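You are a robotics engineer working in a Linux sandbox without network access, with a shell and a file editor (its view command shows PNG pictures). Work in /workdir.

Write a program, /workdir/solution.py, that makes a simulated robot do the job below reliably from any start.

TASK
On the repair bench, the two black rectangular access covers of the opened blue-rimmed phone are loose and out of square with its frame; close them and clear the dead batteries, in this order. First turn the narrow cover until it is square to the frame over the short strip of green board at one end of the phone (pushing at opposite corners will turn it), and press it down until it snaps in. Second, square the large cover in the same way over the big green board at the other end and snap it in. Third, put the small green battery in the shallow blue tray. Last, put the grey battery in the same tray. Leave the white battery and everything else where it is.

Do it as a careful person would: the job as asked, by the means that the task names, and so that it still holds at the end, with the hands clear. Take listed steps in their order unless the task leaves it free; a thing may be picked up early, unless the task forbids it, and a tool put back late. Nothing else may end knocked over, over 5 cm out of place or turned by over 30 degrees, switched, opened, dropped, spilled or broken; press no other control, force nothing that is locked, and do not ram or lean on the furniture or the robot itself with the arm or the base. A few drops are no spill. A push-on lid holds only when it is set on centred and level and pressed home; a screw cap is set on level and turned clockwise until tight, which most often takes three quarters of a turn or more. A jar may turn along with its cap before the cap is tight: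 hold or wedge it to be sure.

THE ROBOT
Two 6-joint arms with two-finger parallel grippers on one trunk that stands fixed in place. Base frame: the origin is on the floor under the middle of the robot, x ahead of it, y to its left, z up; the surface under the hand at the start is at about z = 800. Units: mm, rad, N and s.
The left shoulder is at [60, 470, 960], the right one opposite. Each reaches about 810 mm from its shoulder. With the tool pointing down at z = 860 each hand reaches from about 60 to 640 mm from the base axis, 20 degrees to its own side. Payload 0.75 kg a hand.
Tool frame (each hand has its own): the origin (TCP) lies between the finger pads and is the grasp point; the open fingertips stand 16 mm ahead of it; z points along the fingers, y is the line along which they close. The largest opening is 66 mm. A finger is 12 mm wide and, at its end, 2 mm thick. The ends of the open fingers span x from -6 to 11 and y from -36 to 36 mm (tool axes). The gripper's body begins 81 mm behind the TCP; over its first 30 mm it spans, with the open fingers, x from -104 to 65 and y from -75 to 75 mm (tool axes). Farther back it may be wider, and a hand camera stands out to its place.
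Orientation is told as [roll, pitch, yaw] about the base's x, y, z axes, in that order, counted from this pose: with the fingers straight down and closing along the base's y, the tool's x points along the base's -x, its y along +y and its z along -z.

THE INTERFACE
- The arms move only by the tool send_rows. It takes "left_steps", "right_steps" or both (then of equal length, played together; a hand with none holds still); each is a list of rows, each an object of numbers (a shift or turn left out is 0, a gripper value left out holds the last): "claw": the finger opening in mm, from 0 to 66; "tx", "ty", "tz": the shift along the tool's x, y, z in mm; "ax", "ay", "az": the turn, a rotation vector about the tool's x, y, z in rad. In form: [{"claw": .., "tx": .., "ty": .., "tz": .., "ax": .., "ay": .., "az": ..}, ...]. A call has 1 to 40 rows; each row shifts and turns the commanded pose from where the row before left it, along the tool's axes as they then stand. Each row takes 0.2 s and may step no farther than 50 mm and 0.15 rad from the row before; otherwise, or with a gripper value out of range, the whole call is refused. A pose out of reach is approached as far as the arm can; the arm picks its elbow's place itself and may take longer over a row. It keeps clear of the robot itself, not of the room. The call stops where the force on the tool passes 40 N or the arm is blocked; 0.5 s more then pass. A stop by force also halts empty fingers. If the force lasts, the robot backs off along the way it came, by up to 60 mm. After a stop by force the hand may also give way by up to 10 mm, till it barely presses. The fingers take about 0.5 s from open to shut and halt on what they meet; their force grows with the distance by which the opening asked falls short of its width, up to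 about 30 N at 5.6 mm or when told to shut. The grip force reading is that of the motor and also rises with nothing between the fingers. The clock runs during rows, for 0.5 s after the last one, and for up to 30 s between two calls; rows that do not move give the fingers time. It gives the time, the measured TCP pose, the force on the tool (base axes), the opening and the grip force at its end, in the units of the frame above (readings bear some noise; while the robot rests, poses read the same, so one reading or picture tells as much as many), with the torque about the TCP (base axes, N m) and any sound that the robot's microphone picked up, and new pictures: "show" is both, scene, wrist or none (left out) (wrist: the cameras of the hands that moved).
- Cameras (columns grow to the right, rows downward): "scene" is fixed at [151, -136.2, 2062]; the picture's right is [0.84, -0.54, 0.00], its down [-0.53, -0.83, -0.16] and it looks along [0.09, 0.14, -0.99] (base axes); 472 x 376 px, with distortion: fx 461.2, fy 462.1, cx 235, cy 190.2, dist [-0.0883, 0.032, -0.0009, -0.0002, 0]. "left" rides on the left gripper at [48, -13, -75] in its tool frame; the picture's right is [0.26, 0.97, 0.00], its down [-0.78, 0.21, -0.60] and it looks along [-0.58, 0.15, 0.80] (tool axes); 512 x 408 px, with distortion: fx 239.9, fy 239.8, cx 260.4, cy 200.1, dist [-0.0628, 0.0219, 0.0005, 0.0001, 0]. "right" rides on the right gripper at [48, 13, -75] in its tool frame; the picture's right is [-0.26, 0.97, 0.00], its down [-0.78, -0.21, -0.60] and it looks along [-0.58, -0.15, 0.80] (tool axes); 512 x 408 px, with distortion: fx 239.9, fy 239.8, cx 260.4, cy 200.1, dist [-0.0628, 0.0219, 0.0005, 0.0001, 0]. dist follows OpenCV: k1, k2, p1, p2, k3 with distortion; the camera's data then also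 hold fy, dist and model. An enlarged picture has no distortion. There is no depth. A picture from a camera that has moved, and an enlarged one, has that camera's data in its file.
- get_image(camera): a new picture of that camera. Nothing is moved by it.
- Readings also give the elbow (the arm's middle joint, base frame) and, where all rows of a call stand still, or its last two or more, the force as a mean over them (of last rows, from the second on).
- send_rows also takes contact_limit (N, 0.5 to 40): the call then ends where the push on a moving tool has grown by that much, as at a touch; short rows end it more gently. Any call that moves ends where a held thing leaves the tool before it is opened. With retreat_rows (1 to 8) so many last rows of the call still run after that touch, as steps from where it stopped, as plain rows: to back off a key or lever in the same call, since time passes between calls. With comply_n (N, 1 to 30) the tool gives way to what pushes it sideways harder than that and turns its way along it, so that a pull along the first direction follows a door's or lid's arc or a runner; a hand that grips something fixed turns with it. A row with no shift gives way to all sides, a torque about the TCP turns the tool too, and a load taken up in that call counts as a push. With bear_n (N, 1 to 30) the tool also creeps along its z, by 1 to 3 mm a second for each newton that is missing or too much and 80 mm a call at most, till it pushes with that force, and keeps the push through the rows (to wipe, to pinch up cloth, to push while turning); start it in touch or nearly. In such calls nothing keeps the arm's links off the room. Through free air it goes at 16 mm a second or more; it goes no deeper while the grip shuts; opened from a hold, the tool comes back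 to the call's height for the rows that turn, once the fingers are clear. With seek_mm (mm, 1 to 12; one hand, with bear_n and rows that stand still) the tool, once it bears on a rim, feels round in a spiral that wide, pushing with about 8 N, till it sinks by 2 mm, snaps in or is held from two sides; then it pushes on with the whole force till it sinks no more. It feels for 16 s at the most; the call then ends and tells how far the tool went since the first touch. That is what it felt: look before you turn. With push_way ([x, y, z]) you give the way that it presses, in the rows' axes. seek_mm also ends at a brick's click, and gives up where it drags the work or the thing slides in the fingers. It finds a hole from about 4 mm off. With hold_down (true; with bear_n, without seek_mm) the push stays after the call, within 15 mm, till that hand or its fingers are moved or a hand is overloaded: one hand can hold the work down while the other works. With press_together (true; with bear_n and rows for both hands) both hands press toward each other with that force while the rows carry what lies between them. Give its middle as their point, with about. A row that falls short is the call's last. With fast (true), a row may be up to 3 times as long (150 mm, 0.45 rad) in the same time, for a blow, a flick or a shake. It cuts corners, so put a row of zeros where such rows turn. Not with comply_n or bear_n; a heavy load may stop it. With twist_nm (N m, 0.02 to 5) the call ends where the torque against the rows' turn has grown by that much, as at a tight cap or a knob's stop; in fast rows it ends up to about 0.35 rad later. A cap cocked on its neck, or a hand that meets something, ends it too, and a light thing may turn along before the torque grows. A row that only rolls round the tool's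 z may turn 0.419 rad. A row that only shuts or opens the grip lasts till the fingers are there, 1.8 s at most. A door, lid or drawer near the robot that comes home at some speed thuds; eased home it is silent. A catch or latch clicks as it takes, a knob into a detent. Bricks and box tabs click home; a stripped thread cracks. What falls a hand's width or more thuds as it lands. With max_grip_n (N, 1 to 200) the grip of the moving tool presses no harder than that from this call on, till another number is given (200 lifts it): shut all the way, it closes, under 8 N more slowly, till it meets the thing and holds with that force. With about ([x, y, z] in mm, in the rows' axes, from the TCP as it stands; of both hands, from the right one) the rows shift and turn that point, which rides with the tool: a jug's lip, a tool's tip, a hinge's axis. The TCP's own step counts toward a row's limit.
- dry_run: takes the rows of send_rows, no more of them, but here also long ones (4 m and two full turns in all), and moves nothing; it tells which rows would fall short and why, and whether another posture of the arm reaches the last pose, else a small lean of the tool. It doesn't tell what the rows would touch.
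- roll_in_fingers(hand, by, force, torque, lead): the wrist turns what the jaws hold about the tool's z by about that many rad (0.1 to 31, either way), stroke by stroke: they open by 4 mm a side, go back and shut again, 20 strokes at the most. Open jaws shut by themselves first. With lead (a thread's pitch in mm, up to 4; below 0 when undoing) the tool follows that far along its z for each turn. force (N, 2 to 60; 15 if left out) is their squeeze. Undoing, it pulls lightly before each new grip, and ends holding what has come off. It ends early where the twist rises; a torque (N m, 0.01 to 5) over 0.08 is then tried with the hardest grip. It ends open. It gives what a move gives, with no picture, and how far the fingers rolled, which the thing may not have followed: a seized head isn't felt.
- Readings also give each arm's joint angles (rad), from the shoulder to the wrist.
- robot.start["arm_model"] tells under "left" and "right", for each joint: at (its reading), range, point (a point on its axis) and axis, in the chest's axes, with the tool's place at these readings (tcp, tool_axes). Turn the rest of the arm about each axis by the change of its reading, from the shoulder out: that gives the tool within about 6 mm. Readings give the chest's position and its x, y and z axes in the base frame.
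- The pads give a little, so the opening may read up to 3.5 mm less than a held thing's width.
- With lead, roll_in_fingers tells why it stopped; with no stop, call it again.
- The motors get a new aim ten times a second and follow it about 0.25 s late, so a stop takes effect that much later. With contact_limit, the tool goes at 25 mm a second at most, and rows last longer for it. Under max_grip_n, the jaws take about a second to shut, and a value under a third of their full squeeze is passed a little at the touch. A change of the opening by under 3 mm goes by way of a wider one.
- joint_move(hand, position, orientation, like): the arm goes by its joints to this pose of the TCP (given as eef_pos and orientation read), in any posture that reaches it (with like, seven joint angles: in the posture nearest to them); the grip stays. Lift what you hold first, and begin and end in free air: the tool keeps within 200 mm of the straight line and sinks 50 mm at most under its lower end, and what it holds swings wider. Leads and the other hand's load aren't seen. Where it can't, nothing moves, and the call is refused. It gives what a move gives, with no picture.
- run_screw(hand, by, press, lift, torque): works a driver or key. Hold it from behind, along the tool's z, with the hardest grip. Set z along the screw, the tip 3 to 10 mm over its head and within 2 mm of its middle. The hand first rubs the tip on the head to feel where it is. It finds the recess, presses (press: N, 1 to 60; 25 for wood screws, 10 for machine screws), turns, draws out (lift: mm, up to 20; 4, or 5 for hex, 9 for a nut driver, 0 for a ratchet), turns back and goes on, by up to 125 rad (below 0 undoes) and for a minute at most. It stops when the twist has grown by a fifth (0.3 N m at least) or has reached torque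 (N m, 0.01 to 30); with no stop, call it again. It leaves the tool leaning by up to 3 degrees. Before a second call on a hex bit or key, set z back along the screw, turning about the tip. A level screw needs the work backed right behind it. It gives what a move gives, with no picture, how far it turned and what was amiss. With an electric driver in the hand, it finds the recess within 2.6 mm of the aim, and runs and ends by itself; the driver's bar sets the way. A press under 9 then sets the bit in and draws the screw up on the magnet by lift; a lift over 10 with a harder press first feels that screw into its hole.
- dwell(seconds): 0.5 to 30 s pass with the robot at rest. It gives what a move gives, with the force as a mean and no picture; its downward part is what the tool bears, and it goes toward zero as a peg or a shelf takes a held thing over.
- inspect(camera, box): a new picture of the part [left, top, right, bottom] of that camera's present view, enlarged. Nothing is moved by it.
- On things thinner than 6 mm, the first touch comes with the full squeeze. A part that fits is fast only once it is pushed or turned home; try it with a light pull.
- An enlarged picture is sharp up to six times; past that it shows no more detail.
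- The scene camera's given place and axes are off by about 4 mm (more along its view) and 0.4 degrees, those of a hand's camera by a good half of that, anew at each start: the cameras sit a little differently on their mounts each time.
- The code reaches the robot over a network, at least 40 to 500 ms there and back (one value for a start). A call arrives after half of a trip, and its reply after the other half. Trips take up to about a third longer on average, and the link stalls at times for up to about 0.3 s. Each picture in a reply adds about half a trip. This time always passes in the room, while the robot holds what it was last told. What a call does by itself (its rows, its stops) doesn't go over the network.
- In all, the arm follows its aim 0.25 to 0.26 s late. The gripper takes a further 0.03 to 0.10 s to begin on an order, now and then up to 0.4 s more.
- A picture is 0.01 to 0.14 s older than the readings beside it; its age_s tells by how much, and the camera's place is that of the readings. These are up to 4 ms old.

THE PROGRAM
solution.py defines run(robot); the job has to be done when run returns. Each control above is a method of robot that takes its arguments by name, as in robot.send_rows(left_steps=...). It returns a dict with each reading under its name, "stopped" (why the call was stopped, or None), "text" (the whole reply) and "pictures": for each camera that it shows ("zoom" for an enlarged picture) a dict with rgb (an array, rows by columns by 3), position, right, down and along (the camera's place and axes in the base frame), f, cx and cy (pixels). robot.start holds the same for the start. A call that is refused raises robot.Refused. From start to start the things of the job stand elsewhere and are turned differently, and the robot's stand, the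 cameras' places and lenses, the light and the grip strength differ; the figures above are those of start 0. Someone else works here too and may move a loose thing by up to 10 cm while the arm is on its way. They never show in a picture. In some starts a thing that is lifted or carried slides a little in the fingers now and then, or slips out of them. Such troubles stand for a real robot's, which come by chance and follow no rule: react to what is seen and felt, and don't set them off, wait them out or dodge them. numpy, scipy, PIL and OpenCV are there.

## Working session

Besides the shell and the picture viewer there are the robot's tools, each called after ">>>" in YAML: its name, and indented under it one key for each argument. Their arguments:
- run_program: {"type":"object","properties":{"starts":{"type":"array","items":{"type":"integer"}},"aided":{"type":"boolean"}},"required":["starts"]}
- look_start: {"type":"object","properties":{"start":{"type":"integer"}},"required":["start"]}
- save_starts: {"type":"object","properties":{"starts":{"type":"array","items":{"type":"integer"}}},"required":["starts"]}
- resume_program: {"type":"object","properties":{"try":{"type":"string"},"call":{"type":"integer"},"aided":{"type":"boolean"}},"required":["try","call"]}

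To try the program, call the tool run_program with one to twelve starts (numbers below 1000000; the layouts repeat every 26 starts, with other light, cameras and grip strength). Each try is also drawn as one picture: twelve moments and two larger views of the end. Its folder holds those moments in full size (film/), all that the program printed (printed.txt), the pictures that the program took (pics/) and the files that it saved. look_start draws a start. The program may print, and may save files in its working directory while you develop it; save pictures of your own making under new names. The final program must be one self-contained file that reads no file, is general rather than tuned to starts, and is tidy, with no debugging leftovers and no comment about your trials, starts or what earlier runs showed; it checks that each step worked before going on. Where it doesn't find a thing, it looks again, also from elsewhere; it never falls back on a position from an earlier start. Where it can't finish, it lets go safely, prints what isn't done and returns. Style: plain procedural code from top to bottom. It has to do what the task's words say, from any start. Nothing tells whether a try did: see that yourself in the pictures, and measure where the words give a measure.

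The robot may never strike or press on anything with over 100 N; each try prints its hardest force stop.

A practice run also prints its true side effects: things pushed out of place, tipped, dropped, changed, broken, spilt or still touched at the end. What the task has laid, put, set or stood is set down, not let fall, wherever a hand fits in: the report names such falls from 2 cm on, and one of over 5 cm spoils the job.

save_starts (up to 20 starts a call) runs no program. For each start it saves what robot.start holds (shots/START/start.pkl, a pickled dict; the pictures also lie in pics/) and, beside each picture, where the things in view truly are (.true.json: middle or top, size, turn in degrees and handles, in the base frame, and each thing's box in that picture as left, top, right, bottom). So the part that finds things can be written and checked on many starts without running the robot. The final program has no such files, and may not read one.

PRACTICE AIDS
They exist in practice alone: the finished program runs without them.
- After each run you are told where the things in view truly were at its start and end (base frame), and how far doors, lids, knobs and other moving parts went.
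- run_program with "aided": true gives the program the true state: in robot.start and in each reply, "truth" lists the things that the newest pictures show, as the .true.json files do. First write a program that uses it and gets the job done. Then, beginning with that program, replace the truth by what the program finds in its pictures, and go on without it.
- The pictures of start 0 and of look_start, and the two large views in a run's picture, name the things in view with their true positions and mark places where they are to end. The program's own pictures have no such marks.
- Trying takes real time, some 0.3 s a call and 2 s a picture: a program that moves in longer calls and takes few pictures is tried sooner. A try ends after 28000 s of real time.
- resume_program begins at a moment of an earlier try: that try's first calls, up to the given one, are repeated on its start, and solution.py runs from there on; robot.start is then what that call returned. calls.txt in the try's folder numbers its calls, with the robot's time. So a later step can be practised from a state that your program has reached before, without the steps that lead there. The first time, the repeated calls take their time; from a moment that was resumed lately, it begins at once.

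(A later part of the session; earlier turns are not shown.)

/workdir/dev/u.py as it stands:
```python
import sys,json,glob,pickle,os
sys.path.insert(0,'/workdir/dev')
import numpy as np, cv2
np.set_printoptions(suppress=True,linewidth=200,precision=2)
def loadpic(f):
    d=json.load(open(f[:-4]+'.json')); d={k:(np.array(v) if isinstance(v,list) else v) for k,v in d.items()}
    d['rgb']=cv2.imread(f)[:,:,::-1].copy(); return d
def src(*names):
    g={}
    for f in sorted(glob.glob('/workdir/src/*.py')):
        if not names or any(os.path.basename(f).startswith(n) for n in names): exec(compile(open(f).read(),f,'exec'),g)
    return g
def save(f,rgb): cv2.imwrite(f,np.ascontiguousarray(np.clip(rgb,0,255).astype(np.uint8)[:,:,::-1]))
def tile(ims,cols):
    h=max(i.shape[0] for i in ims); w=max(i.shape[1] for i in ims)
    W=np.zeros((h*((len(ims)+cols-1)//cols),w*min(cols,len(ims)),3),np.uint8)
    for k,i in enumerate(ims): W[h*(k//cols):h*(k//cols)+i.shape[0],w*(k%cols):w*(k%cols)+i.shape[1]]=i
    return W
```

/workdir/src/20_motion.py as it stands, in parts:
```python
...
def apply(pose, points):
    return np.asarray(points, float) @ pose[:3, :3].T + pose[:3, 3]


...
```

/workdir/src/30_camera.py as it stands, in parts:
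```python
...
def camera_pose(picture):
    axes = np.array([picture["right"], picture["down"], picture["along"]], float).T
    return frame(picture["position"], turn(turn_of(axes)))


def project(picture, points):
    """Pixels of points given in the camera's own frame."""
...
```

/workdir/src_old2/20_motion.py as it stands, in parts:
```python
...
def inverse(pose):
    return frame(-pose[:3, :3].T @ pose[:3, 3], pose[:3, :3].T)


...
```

>>> run_program:
  starts: [90014,90015,90016,90017,90018,90019,90020,90021,90022,90023,90024,90025]

```text
start 90014: the program ran to its end; ended at 200 s after 104 calls; force stops 0; side effects: none; picture: runs/060_start90014/film.png
truly, at the start (base frame, mm): blue opened phone middle [435.0, -120.0, 804.0], turned -133.0 degrees; old green battery middle [326.0, 135.0, 802.0], turned -164.0 degrees; shallow blue tray middle [463.0, 123.0, 806.0], turned -82.0 degrees; worn grey battery middle [368.0, 240.0, 802.0], turned -92.0 degrees; speaker cover middle [399.0, -87.0, 806.0], turned -168.0 degrees; board cover middle [464.0, -169.0, 809.0], turned -67.0 degrees; long tweezers middle [639.0, -153.0, 807.0], turned -88.0 degrees; brass precision screwdriver middle [635.0, -129.0, 809.0], turned -94.0 degrees; blue back cover middle [645.0, 50.0, 805.0], turned -93.0 degrees; work board middle [665.0, -100.0, 802.0], turned -90.0 degrees; board brush middle [620.0, 305.0, 807.0], turned -90.0 degrees; new white battery middle [600.0, -270.0, 806.0], turned -90.0 degrees; full glue tube middle [648.0, -205.0, 812.0], turned -90.0 degrees; red probe lead middle [498.0, 559.0, 802.0]; black probe lead middle [526.0, 560.0, 802.0]; iron cord middle [707.0, 203.0, 807.0]
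truly, at the end (base frame, mm): blue opened phone middle [434.0, -120.0, 804.0], turned -133.0 degrees; old green battery middle [424.0, 118.0, 806.0], turned -172.0 degrees; shallow blue tray middle [463.0, 123.0, 806.0], turned -82.0 degrees; worn grey battery middle [487.0, 126.0, 806.0], turned -83.0 degrees; red probe lead middle [498.0, 559.0, 802.0]; black probe lead middle [526.0, 560.0, 802.0]; board cover middle [469.0, -152.0, 805.0], turned -133.0 degrees; new white battery middle [600.0, -270.0, 806.0], turned -90.0 degrees; silver phone middle [640.0, -455.0, 804.0], turned -87.0 degrees; board brush middle [620.0, 305.0, 807.0], turned -90.0 degrees; replacement display middle [640.0, -365.0, 801.0], turned -90.0 degrees; blue cleaning cloth middle [644.0, -568.0, 801.0]; speaker cover middle [386.0, -75.0, 805.0], turned -133.0 degrees; full glue tube middle [648.0, -205.0, 812.0], turned -90.0 degrees; multimeter dial middle [702.0, 600.0, 835.0], turned to 0.0 degrees (shut 0.0, open 60.0)
truly, parts that move: multimeter dial turns from 0 (shut) to 60 (open) degrees: 0 at the start, 0 to 0 on the way, 0 at the end
All done.

start 90015: the program ran to its end; ended at 414 s after 220 calls; force stops 0; side effects: none; picture: runs/060_start90015/film.png
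truly, at the start (base frame, mm): blue opened phone middle [416.0, -117.0, 804.0], turned 94.0 degrees; old green battery middle [304.0, -14.0, 802.0], turned 174.0 degrees; shallow blue tray middle [460.0, 50.0, 806.0], turned -174.0 degrees; worn grey battery middle [329.0, 256.0, 802.0], turned -41.0 degrees; board cover middle [361.0, -104.0, 809.0], turned 160.0 degrees; speaker cover middle [465.0, -113.0, 806.0], turned 59.0 degrees; long tweezers middle [639.0, -153.0, 807.0], turned -88.0 degrees; new white battery middle [600.0, -270.0, 806.0], turned -90.0 degrees; brass precision screwdriver middle [635.0, -129.0, 809.0], turned -94.0 degrees; full glue tube middle [648.0, -205.0, 812.0], turned -90.0 degrees; work board middle [665.0, -100.0, 802.0], turned -90.0 degrees; blue back cover middle [645.0, 50.0, 805.0], turned -93.0 degrees; replacement display middle [640.0, -365.0, 801.0], turned -90.0 degrees
truly, at the end (base frame, mm): blue opened phone middle [409.0, -118.0, 804.0], turned 95.0 degrees; old green battery middle [457.0, 94.0, 806.0], turned -79.0 degrees; shallow blue tray middle [465.0, 58.0, 806.0], turned -168.0 degrees; worn grey battery middle [467.0, 35.0, 806.0], turned 12.0 degrees; new white battery middle [600.0, -270.0, 806.0], turned -90.0 degrees; board cover middle [361.0, -122.0, 805.0], turned 95.0 degrees; silver phone middle [640.0, -455.0, 804.0], turned -87.0 degrees; replacement display middle [640.0, -365.0, 801.0], turned -90.0 degrees; speaker cover middle [474.0, -113.0, 805.0], turned 95.0 degrees; blue cleaning cloth middle [644.0, -568.0, 801.0]; full glue tube middle [648.0, -205.0, 812.0], turned -90.0 degrees; long tweezers middle [639.0, -153.0, 807.0], turned -88.0 degrees
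truly, parts that move: tool drawer slides from 0 (shut) to 340 (open) mm: 0 at the start, 0 to 0 on the way, 0 at the end
Setback: the right hand stopped in row 13 (right hand): the held thing left the tool.
Setback: the large cover is not in the fingers.
Setback: the left hand stopped in row 13 (left hand): the held thing left the tool.
Setback: the left hand stopped in row 14 (left hand): the held thing left the tool.
All done.

start 90016: the program ran to its end; ended at 256 s after 116 calls; force stops 0; side effects: none; picture: runs/060_start90016/film.png
truly, at the start (base frame, mm): blue opened phone middle [431.0, -85.0, 804.0], turned 26.0 degrees; old green battery middle [295.0, 14.0, 802.0], turned -110.0 degrees; shallow blue tray middle [478.0, 106.0, 806.0], turned 2.0 degrees; worn grey battery middle [284.0, 209.0, 802.0], turned 39.0 degrees; board cover middle [421.0, -29.0, 809.0], turned 92.0 degrees; speaker cover middle [453.0, -128.0, 806.0], turned -8.0 degrees; new white battery middle [600.0, -220.0, 806.0], turned -90.0 degrees; long tweezers middle [639.0, -103.0, 807.0], turned -88.0 degrees; brass precision screwdriver middle [635.0, -79.0, 809.0], turned -94.0 degrees; full glue tube middle [648.0, -155.0, 812.0], turned -90.0 degrees; work board middle [665.0, -50.0, 802.0], turned -90.0 degrees; replacement display middle [640.0, -315.0, 801.0], turned -90.0 degrees; blue back cover middle [645.0, 100.0, 805.0], turned -93.0 degrees; orange opening pick middle [749.0, -107.0, 804.0], turned -70.0 degrees
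truly, at the end (base frame, mm): blue opened phone middle [429.0, -85.0, 804.0], turned 27.0 degrees; old green battery middle [477.0, 143.0, 806.0], turned -89.0 degrees; shallow blue tray middle [478.0, 106.0, 806.0], turned 1.0 degrees; worn grey battery middle [472.0, 81.0, 806.0], turned -178.0 degrees; red probe lead middle [498.0, 609.0, 802.0]; black probe lead middle [526.0, 610.0, 802.0]; board brush middle [620.0, 355.0, 807.0], turned -90.0 degrees; silver phone middle [640.0, -405.0, 804.0], turned -87.0 degrees; speaker cover middle [459.0, -143.0, 805.0], turned 28.0 degrees; tool drawer middle [437.0, 511.0, 669.0], slid to 0.0 (shut 0.0, open 340.0); replacement display middle [640.0, -315.0, 801.0], turned -90.0 degrees; blue cleaning cloth middle [644.0, -518.0, 801.0]; new white battery middle [600.0, -220.0, 806.0], turned -90.0 degrees
truly, parts that move: tool drawer slides from 0 (shut) to 340 (open) mm: 0 at the start, 0 to 0 on the way, 0 at the end
Setback: the grey battery is not in the fingers.
All done.

start 90017: the program ran to its end; ended at 208 s after 109 calls; force stops 0; side effects: none; picture: runs/060_start90017/film.png
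truly, at the start (base frame, mm): blue opened phone middle [374.0, -131.0, 804.0], turned 122.0 degrees; old green battery middle [309.0, 23.0, 802.0], turned -94.0 degrees; shallow blue tray middle [452.0, 40.0, 806.0], turned 64.0 degrees; worn grey battery middle [359.0, 197.0, 802.0], turned 21.0 degrees; board cover middle [319.0, -146.0, 809.0], turned -172.0 degrees; speaker cover middle [415.0, -105.0, 806.0], turned 87.0 degrees; blue back cover middle [645.0, 50.0, 805.0], turned -93.0 degrees; board brush middle [620.0, 305.0, 807.0], turned -90.0 degrees; long tweezers middle [639.0, -153.0, 807.0], turned -88.0 degrees; new white battery middle [600.0, -270.0, 806.0], turned -90.0 degrees; iron cord middle [707.0, 203.0, 807.0]
truly, at the end (base frame, mm): blue opened phone middle [372.0, -132.0, 804.0], turned 122.0 degrees; old green battery middle [418.0, 55.0, 806.0], turned -26.0 degrees; shallow blue tray middle [452.0, 40.0, 806.0], turned 64.0 degrees; worn grey battery middle [472.0, 29.0, 806.0], turned -116.0 degrees; board cover middle [332.0, -157.0, 805.0], turned 122.0 degrees; new white battery middle [600.0, -270.0, 806.0], turned -90.0 degrees; silver phone middle [640.0, -455.0, 804.0], turned -87.0 degrees; replacement display middle [640.0, -365.0, 801.0], turned -90.0 degrees; speaker cover middle [428.0, -97.0, 805.0], turned 122.0 degrees; blue cleaning cloth middle [644.0, -568.0, 801.0]; full glue tube middle [648.0, -205.0, 812.0], turned -90.0 degrees
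truly, parts that move: tool drawer slides from 0 (shut) to 340 (open) mm: 0 at the start, 0 to 0 on the way, 0 at the end
Setback: the right hand stopped in row 4 (right hand): the held thing left the tool.
All done.

start 90018: the program ran to its end; ended at 281 s after 128 calls; force stops 0; side effects: none; picture: runs/060_start90018/film.png
truly, at the start (base frame, mm): blue opened phone middle [362.0, -139.0, 804.0], turned 54.0 degrees; old green battery middle [308.0, 51.0, 802.0], turned -87.0 degrees; shallow blue tray middle [464.0, 28.0, 806.0], turned 8.0 degrees; worn grey battery middle [294.0, 185.0, 802.0], turned 50.0 degrees; board cover middle [328.0, -94.0, 809.0], turned 120.0 degrees; speaker cover middle [402.0, -168.0, 806.0], turned 19.0 degrees; long tweezers middle [639.0, -153.0, 807.0], turned -88.0 degrees
truly, at the end (base frame, mm): blue opened phone middle [361.0, -140.0, 804.0], turned 54.0 degrees; old green battery middle [460.0, 67.0, 806.0], turned -82.0 degrees; shallow blue tray middle [466.0, 28.0, 806.0], turned 8.0 degrees; worn grey battery middle [469.0, 3.0, 806.0], turned -172.0 degrees; red probe lead middle [498.0, 559.0, 802.0]; black probe lead middle [526.0, 560.0, 802.0]; speaker cover middle [415.0, -178.0, 805.0], turned 54.0 degrees; silver phone middle [640.0, -455.0, 804.0], turned -87.0 degrees; new white battery middle [600.0, -270.0, 806.0], turned -90.0 degrees; replacement display middle [640.0, -365.0, 801.0], turned -90.0 degrees; board brush middle [620.0, 305.0, 807.0], turned -90.0 degrees; board cover middle [323.0, -112.0, 805.0], turned 54.0 degrees; blue cleaning cloth middle [644.0, -568.0, 801.0]; full glue tube middle [648.0, -205.0, 812.0], turned -90.0 degrees
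truly, parts that move: tool drawer slides from 0 (shut) to 340 (open) mm: 0 at the start, 0 to 0 on the way, 0 at the end
All done.

start 90019: the program ran to its end; ended at 220 s after 120 calls; force stops 0; side effects: none; picture: runs/060_start90019/film.png
truly, at the start (base frame, mm): blue opened phone middle [427.0, -140.0, 804.0], turned 160.0 degrees; old green battery middle [224.0, 97.0, 802.0], turned 176.0 degrees; shallow blue tray middle [348.0, 48.0, 806.0], turned 67.0 degrees; worn grey battery middle [298.0, 197.0, 802.0], turned -69.0 degrees; speaker cover middle [443.0, -94.0, 806.0], turned 126.0 degrees; board cover middle [393.0, -186.0, 809.0], turned -134.0 degrees; board brush middle [570.0, 305.0, 807.0], turned -90.0 degrees; long tweezers middle [589.0, -153.0, 807.0], turned -88.0 degrees; brass precision screwdriver middle [585.0, -129.0, 809.0], turned -94.0 degrees; blue back cover middle [595.0, 50.0, 805.0], turned -93.0 degrees; new white battery middle [550.0, -270.0, 806.0], turned -90.0 degrees; work board middle [615.0, -100.0, 802.0], turned -90.0 degrees; full glue tube middle [598.0, -205.0, 812.0], turned -90.0 degrees; iron cord middle [657.0, 203.0, 807.0]; orange opening pick middle [699.0, -157.0, 804.0], turned -70.0 degrees; red probe lead middle [448.0, 559.0, 802.0]
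truly, at the end (base frame, mm): blue opened phone middle [427.0, -140.0, 804.0], turned 160.0 degrees; old green battery middle [311.0, 63.0, 806.0], turned 157.0 degrees; shallow blue tray middle [348.0, 48.0, 806.0], turned 67.0 degrees; worn grey battery middle [368.0, 38.0, 806.0], turned -113.0 degrees; red probe lead middle [448.0, 559.0, 802.0]; black probe lead middle [476.0, 560.0, 802.0]; board cover middle [411.0, -184.0, 805.0], turned 160.0 degrees; silver phone middle [590.0, -455.0, 804.0], turned -87.0 degrees; new white battery middle [550.0, -270.0, 806.0], turned -90.0 degrees; replacement display middle [590.0, -365.0, 801.0], turned -90.0 degrees; board brush middle [570.0, 305.0, 807.0], turned -90.0 degrees; blue cleaning cloth middle [594.0, -568.0, 801.0]; full glue tube middle [598.0, -205.0, 812.0], turned -90.0 degrees; red probe middle [691.0, 495.0, 805.0], turned 90.0 degrees; long tweezers middle [589.0, -153.0, 807.0], turned -88.0 degrees; black probe middle [691.0, 525.0, 805.0], turned 90.0 degrees
truly, parts that move: multimeter dial turns from 0 (shut) to 60 (open) degrees: 0 at the start, 0 to 0 on the way, 0 at the end; tool drawer slides from 0 (shut) to 340 (open) mm: 0 at the start, 0 to 0 on the way, 0 at the end
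All done.

start 90020: the program ran to its end; ended at 215 s after 118 calls; force stops 0; side effects: none; picture: runs/060_start90020/film.png
truly, at the start (base frame, mm): blue opened phone middle [362.0, -185.0, 804.0], turned 127.0 degrees; old green battery middle [336.0, -41.0, 802.0], turned 117.0 degrees; shallow blue tray middle [470.0, 10.0, 806.0], turned -90.0 degrees; worn grey battery middle [305.0, 64.0, 802.0], turned -2.0 degrees; board cover middle [309.0, -204.0, 809.0], turned -167.0 degrees; speaker cover middle [401.0, -155.0, 806.0], turned 92.0 degrees; board brush middle [620.0, 255.0, 807.0], turned -90.0 degrees; blue back cover middle [645.0, 0.0, 805.0], turned -93.0 degrees; iron cord middle [707.0, 153.0, 807.0]; long tweezers middle [639.0, -203.0, 807.0], turned -88.0 degrees; new white battery middle [600.0, -320.0, 806.0], turned -90.0 degrees
truly, at the end (base frame, mm): blue opened phone middle [361.0, -185.0, 804.0], turned 127.0 degrees; old green battery middle [431.0, 10.0, 806.0], turned 180.0 degrees; shallow blue tray middle [470.0, 12.0, 806.0], turned -90.0 degrees; worn grey battery middle [492.0, 10.0, 806.0], turned -91.0 degrees; red probe lead middle [498.0, 509.0, 802.0]; black probe lead middle [526.0, 510.0, 802.0]; board cover middle [323.0, -214.0, 805.0], turned 127.0 degrees; new white battery middle [600.0, -320.0, 806.0], turned -90.0 degrees; speaker cover middle [413.0, -145.0, 805.0], turned 127.0 degrees; replacement display middle [640.0, -415.0, 801.0], turned -90.0 degrees; silver phone middle [640.0, -505.0, 804.0], turned -87.0 degrees; board brush middle [620.0, 255.0, 807.0], turned -90.0 degrees; full glue tube middle [648.0, -255.0, 812.0], turned -90.0 degrees; long tweezers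 middle [639.0, -203.0, 807.0], turned -88.0 degrees; blue cleaning cloth middle [644.0, -618.0, 801.0]
All done.

start 90021: the program ran to its end; ended at 386 s after 200 calls; force stops 0; side effects: none; picture: runs/060_start90021/film.png
truly, at the start (base frame, mm): blue opened phone middle [383.0, -69.0, 804.0], turned -30.0 degrees; old green battery middle [231.0, -48.0, 802.0], turned -143.0 degrees; shallow blue tray middle [307.0, 91.0, 806.0], turned -88.0 degrees; worn grey battery middle [362.0, 275.0, 802.0], turned 65.0 degrees; speaker cover middle [359.0, -112.0, 806.0], turned -65.0 degrees; board cover middle [424.0, -30.0, 809.0], turned 36.0 degrees; long tweezers middle [589.0, -103.0, 807.0], turned -88.0 degrees; new white battery middle [550.0, -220.0, 806.0], turned -90.0 degrees; brass precision screwdriver middle [585.0, -79.0, 809.0], turned -94.0 degrees; board brush middle [570.0, 355.0, 807.0], turned -90.0 degrees; blue back cover middle [595.0, 100.0, 805.0], turned -93.0 degrees; full glue tube middle [598.0, -155.0, 812.0], turned -90.0 degrees; work board middle [615.0, -50.0, 802.0], turned -90.0 degrees; iron cord middle [657.0, 253.0, 807.0]; replacement display middle [590.0, -315.0, 801.0], turned -90.0 degrees; orange opening pick middle [699.0, -107.0, 804.0], turned -70.0 degrees
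truly, at the end (base frame, mm): blue opened phone middle [378.0, -71.0, 804.0], turned -29.0 degrees; old green battery middle [268.0, 88.0, 806.0], turned -178.0 degrees; shallow blue tray middle [305.0, 90.0, 806.0], turned -88.0 degrees; worn grey battery middle [328.0, 91.0, 806.0], turned 2.0 degrees; red probe lead middle [448.0, 609.0, 802.0]; black probe lead middle [476.0, 610.0, 802.0]; board brush middle [570.0, 355.0, 807.0], turned -90.0 degrees; silver phone middle [590.0, -405.0, 804.0], turned -87.0 degrees; blue cleaning cloth middle [594.0, -518.0, 801.0]; replacement display middle [590.0, -315.0, 801.0], turned -90.0 degrees; new white battery middle [550.0, -220.0, 806.0], turned -90.0 degrees; speaker cover middle [346.0, -129.0, 805.0], turned -29.0 degrees; tool drawer middle [387.0, 511.0, 669.0], slid to 0.0 (shut 0.0, open 340.0); iron cord middle [657.0, 253.0, 807.0]; red probe middle [690.0, 545.0, 805.0], turned 90.0 degrees; full glue tube middle [598.0, -155.0, 812.0], turned -90.0 degrees
truly, parts that move: tool drawer slides from 0 (shut) to 340 (open) mm: 0 at the start, 0 to 0 on the way, 0 at the end; multimeter dial turns from 0 (shut) to 60 (open) degrees: 0 at the start, 0 to 0 on the way, 0 at the end
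Setback: the left hand stopped in row 9 (left hand): the held thing left the tool.
Setback: the left hand stopped in row 1 (left hand): the held thing left the tool.
Setback: the left hand stopped in row 10 (left hand): the held thing left the tool.
All done.

start 90022: the program ran to its end; ended at 298 s after 137 calls; force stops 0; side effects: none; picture: runs/060_start90022/film.png
truly, at the start (base frame, mm): blue opened phone middle [321.0, -113.0, 804.0], turned 95.0 degrees; old green battery middle [262.0, 20.0, 802.0], turned 167.0 degrees; shallow blue tray middle [404.0, 52.0, 806.0], turned 171.0 degrees; worn grey battery middle [306.0, 199.0, 802.0], turned -75.0 degrees; speaker cover middle [370.0, -108.0, 806.0], turned 61.0 degrees; board cover middle [265.0, -102.0, 809.0], turned 161.0 degrees; long tweezers middle [589.0, -203.0, 807.0], turned -88.0 degrees; blue back cover middle [595.0, 0.0, 805.0], turned -93.0 degrees; brass precision screwdriver middle [585.0, -179.0, 809.0], turned -94.0 degrees; work board middle [615.0, -150.0, 802.0], turned -90.0 degrees; full glue tube middle [598.0, -255.0, 812.0], turned -90.0 degrees; board brush middle [570.0, 255.0, 807.0], turned -90.0 degrees; new white battery middle [550.0, -320.0, 806.0], turned -90.0 degrees; iron cord middle [657.0, 153.0, 807.0]; rubber band middle [710.0, -90.0, 805.0]; rubber band middle [710.0, -155.0, 805.0]
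truly, at the end (base frame, mm): blue opened phone middle [319.0, -114.0, 804.0], turned 96.0 degrees; old green battery middle [411.0, 90.0, 806.0], turned -99.0 degrees; shallow blue tray middle [404.0, 50.0, 806.0], turned 171.0 degrees; worn grey battery middle [400.0, 30.0, 806.0], turned -99.0 degrees; red probe lead middle [448.0, 509.0, 802.0]; new white battery middle [550.0, -320.0, 806.0], turned -90.0 degrees; replacement display middle [590.0, -415.0, 801.0], turned -90.0 degrees; silver phone middle [590.0, -505.0, 804.0], turned -87.0 degrees; tool drawer middle [387.0, 411.0, 669.0], slid to 0.0 (shut 0.0, open 340.0); board brush middle [570.0, 255.0, 807.0], turned -90.0 degrees; full glue tube middle [598.0, -255.0, 812.0], turned -90.0 degrees; board cover middle [272.0, -119.0, 805.0], turned 96.0 degrees; long tweezers middle [589.0, -203.0, 807.0], turned -88.0 degrees; speaker cover middle [385.0, -107.0, 805.0], turned 96.0 degrees; blue cleaning cloth middle [594.0, -618.0, 801.0]; brass precision screwdriver middle [585.0, -179.0, 809.0], turned -94.0 degrees
truly, parts that move: tool drawer slides from 0 (shut) to 340 (open) mm: 0 at the start, 0 to 0 on the way, 0 at the end; multimeter dial turns from 0 (shut) to 60 (open) degrees: 0 at the start, 0 to 0 on the way, 0 at the end; display drawer slides from 0 (shut) to 340 (open) mm: 0 at the start, 0 to 0 on the way, 0 at the end
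All done.

start 90023: the program ran to its end; ended at 447 s after 218 calls; force stops 0; side effects: none; picture: runs/060_start90023/film.png
truly, at the start (base frame, mm): blue opened phone middle [484.0, -81.0, 804.0], turned -168.0 degrees; old green battery middle [339.0, 51.0, 802.0], turned -101.0 degrees; shallow blue tray middle [525.0, 98.0, 806.0], turned 176.0 degrees; worn grey battery middle [392.0, 188.0, 802.0], turned -27.0 degrees; board cover middle [479.0, -138.0, 809.0], turned -102.0 degrees; speaker cover middle [473.0, -33.0, 806.0], turned 157.0 degrees; new white battery middle [650.0, -220.0, 806.0], turned -90.0 degrees; long tweezers middle [689.0, -103.0, 807.0], turned -88.0 degrees; full glue tube middle [698.0, -155.0, 812.0], turned -90.0 degrees; brass precision screwdriver middle [685.0, -79.0, 809.0], turned -94.0 degrees
truly, at the end (base frame, mm): blue opened phone middle [486.0, -75.0, 804.0], turned -167.0 degrees; old green battery middle [526.0, 135.0, 806.0], turned -94.0 degrees; shallow blue tray middle [525.0, 95.0, 806.0], turned 176.0 degrees; worn grey battery middle [523.0, 75.0, 806.0], turned -93.0 degrees; red probe lead middle [548.0, 609.0, 802.0]; black probe lead middle [576.0, 610.0, 802.0]; board cover middle [497.0, -121.0, 805.0], turned -167.0 degrees; board brush middle [670.0, 355.0, 807.0], turned -90.0 degrees; silver phone middle [690.0, -405.0, 804.0], turned -87.0 degrees; replacement display middle [690.0, -315.0, 801.0], turned -90.0 degrees; new white battery middle [650.0, -220.0, 806.0], turned -90.0 degrees; blue cleaning cloth middle [694.0, -518.0, 801.0]
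truly, parts that move: tool drawer slides from 0 (shut) to 340 (open) mm: 0 at the start, 0 to 0 on the way, 0 at the end
Setback: the narrow cover is not in the fingers.
Setback: the right hand stopped in row 38 (right hand): the held thing left the tool.
Setback: the right hand stopped in row 18 (right hand): the held thing left the tool.
Setback: the fingers did not come down around the green battery.
All done.

start 90024: the program ran to its end; ended at 254 s after 130 calls; force stops 0; side effects: none; picture: runs/060_start90024/film.png
truly, at the start (base frame, mm): blue opened phone middle [451.0, -182.0, 804.0], turned -29.0 degrees; old green battery middle [365.0, 16.0, 802.0], turned 121.0 degrees; shallow blue tray middle [499.0, 17.0, 806.0], turned 1.0 degrees; worn grey battery middle [388.0, 193.0, 802.0], turned 69.0 degrees; speaker cover middle [428.0, -225.0, 806.0], turned -63.0 degrees; board cover middle [492.0, -142.0, 809.0], turned 37.0 degrees; long tweezers middle [689.0, -203.0, 807.0], turned -88.0 degrees; board brush middle [670.0, 255.0, 807.0], turned -90.0 degrees; brass precision screwdriver middle [685.0, -179.0, 809.0], turned -94.0 degrees; new white battery middle [650.0, -320.0, 806.0], turned -90.0 degrees; blue back cover middle [695.0, 0.0, 805.0], turned -93.0 degrees; work board middle [715.0, -150.0, 802.0], turned -90.0 degrees; full glue tube middle [698.0, -255.0, 812.0], turned -90.0 degrees
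truly, at the end (base frame, mm): blue opened phone middle [451.0, -181.0, 804.0], turned -29.0 degrees; old green battery middle [496.0, 54.0, 806.0], turned 90.0 degrees; shallow blue tray middle [500.0, 17.0, 806.0], turned 1.0 degrees; worn grey battery middle [498.0, -8.0, 806.0], turned -180.0 degrees; speaker cover middle [419.0, -238.0, 805.0], turned -29.0 degrees; board cover middle [474.0, -139.0, 805.0], turned -29.0 degrees; new white battery middle [650.0, -320.0, 806.0], turned -90.0 degrees; replacement display middle [690.0, -415.0, 801.0], turned -90.0 degrees; silver phone middle [690.0, -505.0, 804.0], turned -87.0 degrees
truly, parts that move: tool drawer slides from 0 (shut) to 340 (open) mm: 0 at the start, 0 to 0 on the way, 0 at the end; ultraviolet curing lamp key slides from 0 (shut) to 2 (open) mm: -0 at the start, -0 to -0 on the way, -0 at the end
All done.

start 90025: the program ran to its end; ended at 273 s after 119 calls; force stops 0; side effects: none; picture: runs/060_start90025/film.png
truly, at the start (base frame, mm): blue opened phone middle [392.0, -126.0, 804.0], turned -160.0 degrees; old green battery middle [270.0, 44.0, 802.0], turned 155.0 degrees; shallow blue tray middle [397.0, 82.0, 806.0], turned -164.0 degrees; worn grey battery middle [317.0, 238.0, 802.0], turned -42.0 degrees; speaker cover middle [375.0, -80.0, 806.0], turned 165.0 degrees; board cover middle [395.0, -183.0, 809.0], turned -94.0 degrees; long tweezers middle [589.0, -153.0, 807.0], turned -88.0 degrees; brass precision screwdriver middle [585.0, -129.0, 809.0], turned -94.0 degrees; blue back cover middle [595.0, 50.0, 805.0], turned -93.0 degrees; board brush middle [570.0, 305.0, 807.0], turned -90.0 degrees; work board middle [615.0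, -100.0, 802.0], turned -90.0 degrees; full glue tube middle [598.0, -205.0, 812.0], turned -90.0 degrees; new white battery middle [550.0, -270.0, 806.0], turned -90.0 degrees; iron cord middle [657.0, 203.0, 807.0]; red probe lead middle [448.0, 559.0, 802.0]; rubber band middle [710.0, -40.0, 805.0]
truly, at the end (base frame, mm): blue opened phone middle [391.0, -126.0, 804.0], turned -160.0 degrees; old green battery middle [385.0, 118.0, 806.0], turned 106.0 degrees; shallow blue tray middle [396.0, 82.0, 806.0], turned -164.0 degrees; worn grey battery middle [402.0, 62.0, 806.0], turned -74.0 degrees; red probe lead middle [448.0, 559.0, 802.0]; black probe lead middle [476.0, 560.0, 802.0]; silver phone middle [590.0, -455.0, 804.0], turned -87.0 degrees; new white battery middle [550.0, -270.0, 806.0], turned -90.0 degrees; replacement display middle [590.0, -365.0, 801.0], turned -90.0 degrees; board brush middle [570.0, 305.0, 807.0], turned -90.0 degrees; board cover middle [407.0, -170.0, 805.0], turned -160.0 degrees; tool drawer middle [387.0, 461.0, 669.0], slid to 0.0 (shut 0.0, open 340.0); blue cleaning cloth middle [594.0, -568.0, 801.0]; full glue tube middle [598.0, -205.0, 812.0], turned -90.0 degrees; red probe middle [690.0, 495.0, 805.0], turned 90.0 degrees; long tweezers middle [589.0, -153.0, 807.0], turned -88.0 degrees
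truly, parts that move: tool drawer slides from 0 (shut) to 340 (open) mm: 0 at the start, 0 to 0 on the way, 0 at the end; display drawer slides from 0 (shut) to 340 (open) mm: 0 at the start, 0 to 0 on the way, 0 at the end
Setback: the right hand stopped in row 9 (right hand): the held thing left the tool.
All done.
```

```bash
cd /workdir; ls runs/060_start90014 runs/060_start90014/film; cat > dev/ends.py <<'E'
import sys,glob,json,numpy as np
from PIL import Image, ImageDraw
ds=sorted(glob.glob(f'runs/{sys.argv[1]}_*'))
W=Image.new('RGB',(4*400,((len(ds)+3)//4)*270))
for k,d in enumerate(ds):
    im=Image.open(sorted(glob.glob(d+'/film/*.png'))[int(sys.argv[2])]).convert('RGB')
    if k==0: print(im.size,sorted(glob.glob(d+'/film/*.png')))
    w,h=im.size; im=im.crop((int(.12*w),int(.47*h),int(.82*w),int(1.0*h))).resize((400,270),Image.BICUBIC)
    ImageDraw.Draw(im).text((3,3),d[-5:],fill=(255,255,0)); W.paste(im,(400*(k%4),270*(k//4)))
W.save('dev/m.png')
E
python3 dev/ends.py 060 11
```

```text
runs/060_start90014:
calls.txt
film
film.png
pics
printed.txt
solution.py

runs/060_start90014/film:
00_0s.png
01_15s.png
02_38s.png
03_48s.png
04_69s.png
05_81s.png
06_99s.png
07_115s.png
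08_139s.png
09_157s.png
10_186s.png
11_200s.png
(640, 400) ['runs/060_start90014/film/00_0s.png', 'runs/060_start90014/film/01_15s.png', 'runs/060_start90014/film/02_38s.png', 'runs/060_start90014/film/03_48s.png', 'runs/060_start90014/film/04_69s.png', 'runs/060_start90014/film/05_81s.png', 'runs/060_start90014/film/06_99s.png', 'runs/060_start90014/film/07_115s.png', 'runs/060_start90014/film/08_139s.png', 'runs/060_start90014/film/09_157s.png', 'runs/060_start90014/film/10_186s.png', 'runs/060_start90014/film/11_200s.png']
```

View /workdir/dev/m.png

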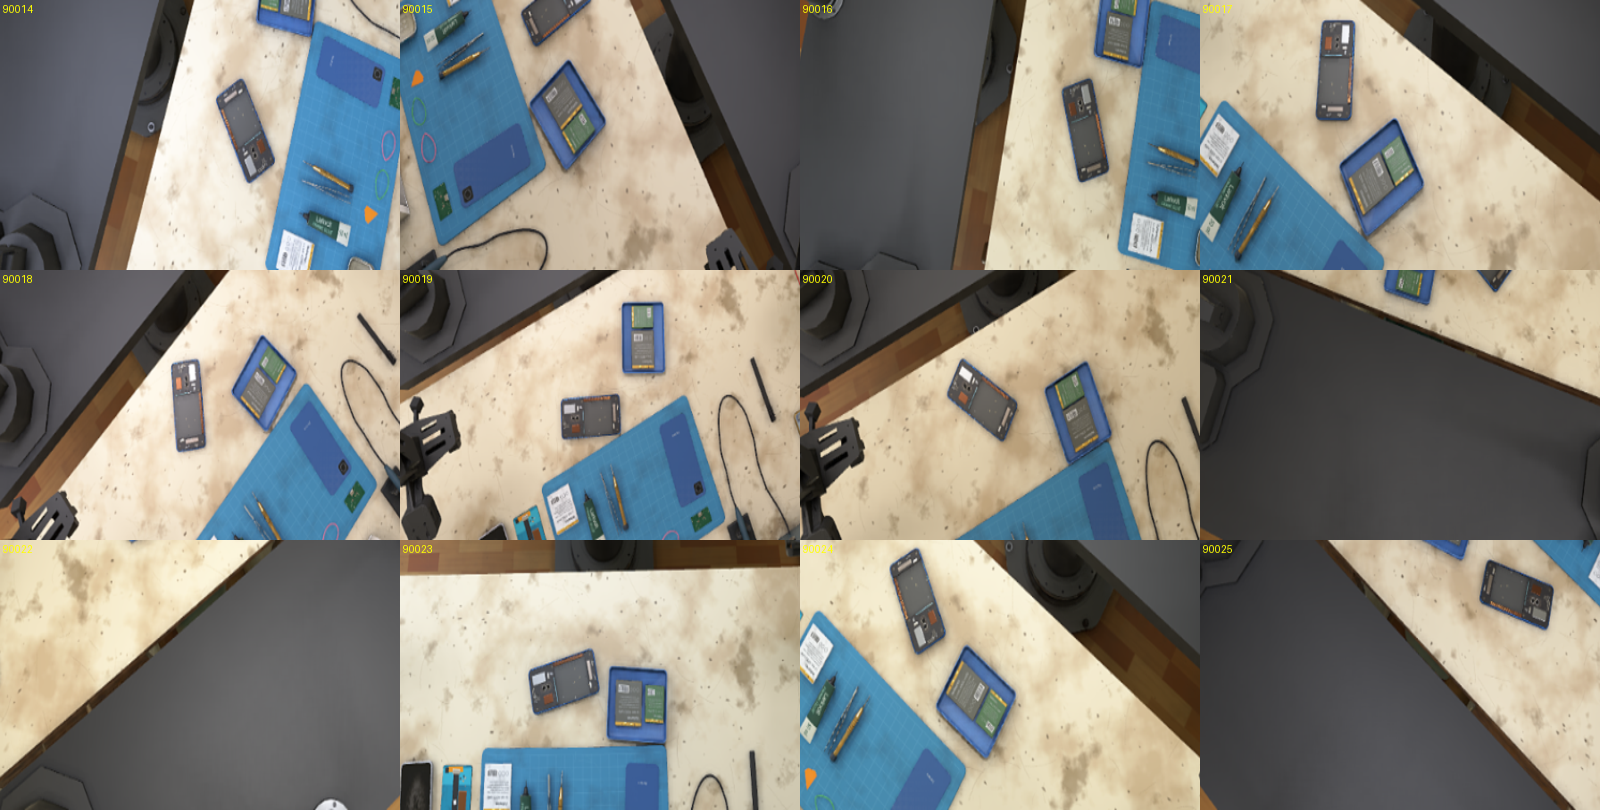

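```bash
cd /workdir; cat > dev/ends.py <<'E'
import sys,glob,json,numpy as np,cv2
sys.path.insert(0,'dev')
from u import *
G=src(); globals().update(G)
from PIL import Image, ImageDraw
ds=sorted(d for p in sys.argv[1:] for d in glob.glob(f'runs/{p}_*'))
cw,ch=400,290
W=Image.new('RGB',(4*cw,((len(ds)+3)//4)*ch))
for k,d in enumerate(ds):
    pic=loadpic(d+'/pics/000_scene.png'); h,w=pic['rgb'].shape[:2]
    im=np.array(Image.open(sorted(glob.glob(d+'/film/*.png'))[-1]).convert('RGB')); s=min(640/w,400/h)
    ys,xs=np.meshgrid(np.linspace(300,-280,cw),np.linspace(620,200,ch))
    px=project(pic,apply(inverse(camera_pose(pic)),np.stack([xs,ys,np.full_like(xs,805)],-1)))
    px=(px+0.5)*s-0.5+[(640-w*s)/2,(400-h*s)/2]
    t=Image.fromarray(cv2.remap(im,px[...,0].astype('f'),px[...,1].astype('f'),cv2.INTER_CUBIC))
    ImageDraw.Draw(t).text((3,ch-14),d[-5:],fill=(200,0,0)); W.paste(t,(cw*(k%4),ch*(k//4)))
W.save('dev/m.png')
E
python3 dev/ends.py 060
```

```text
(no output)
```

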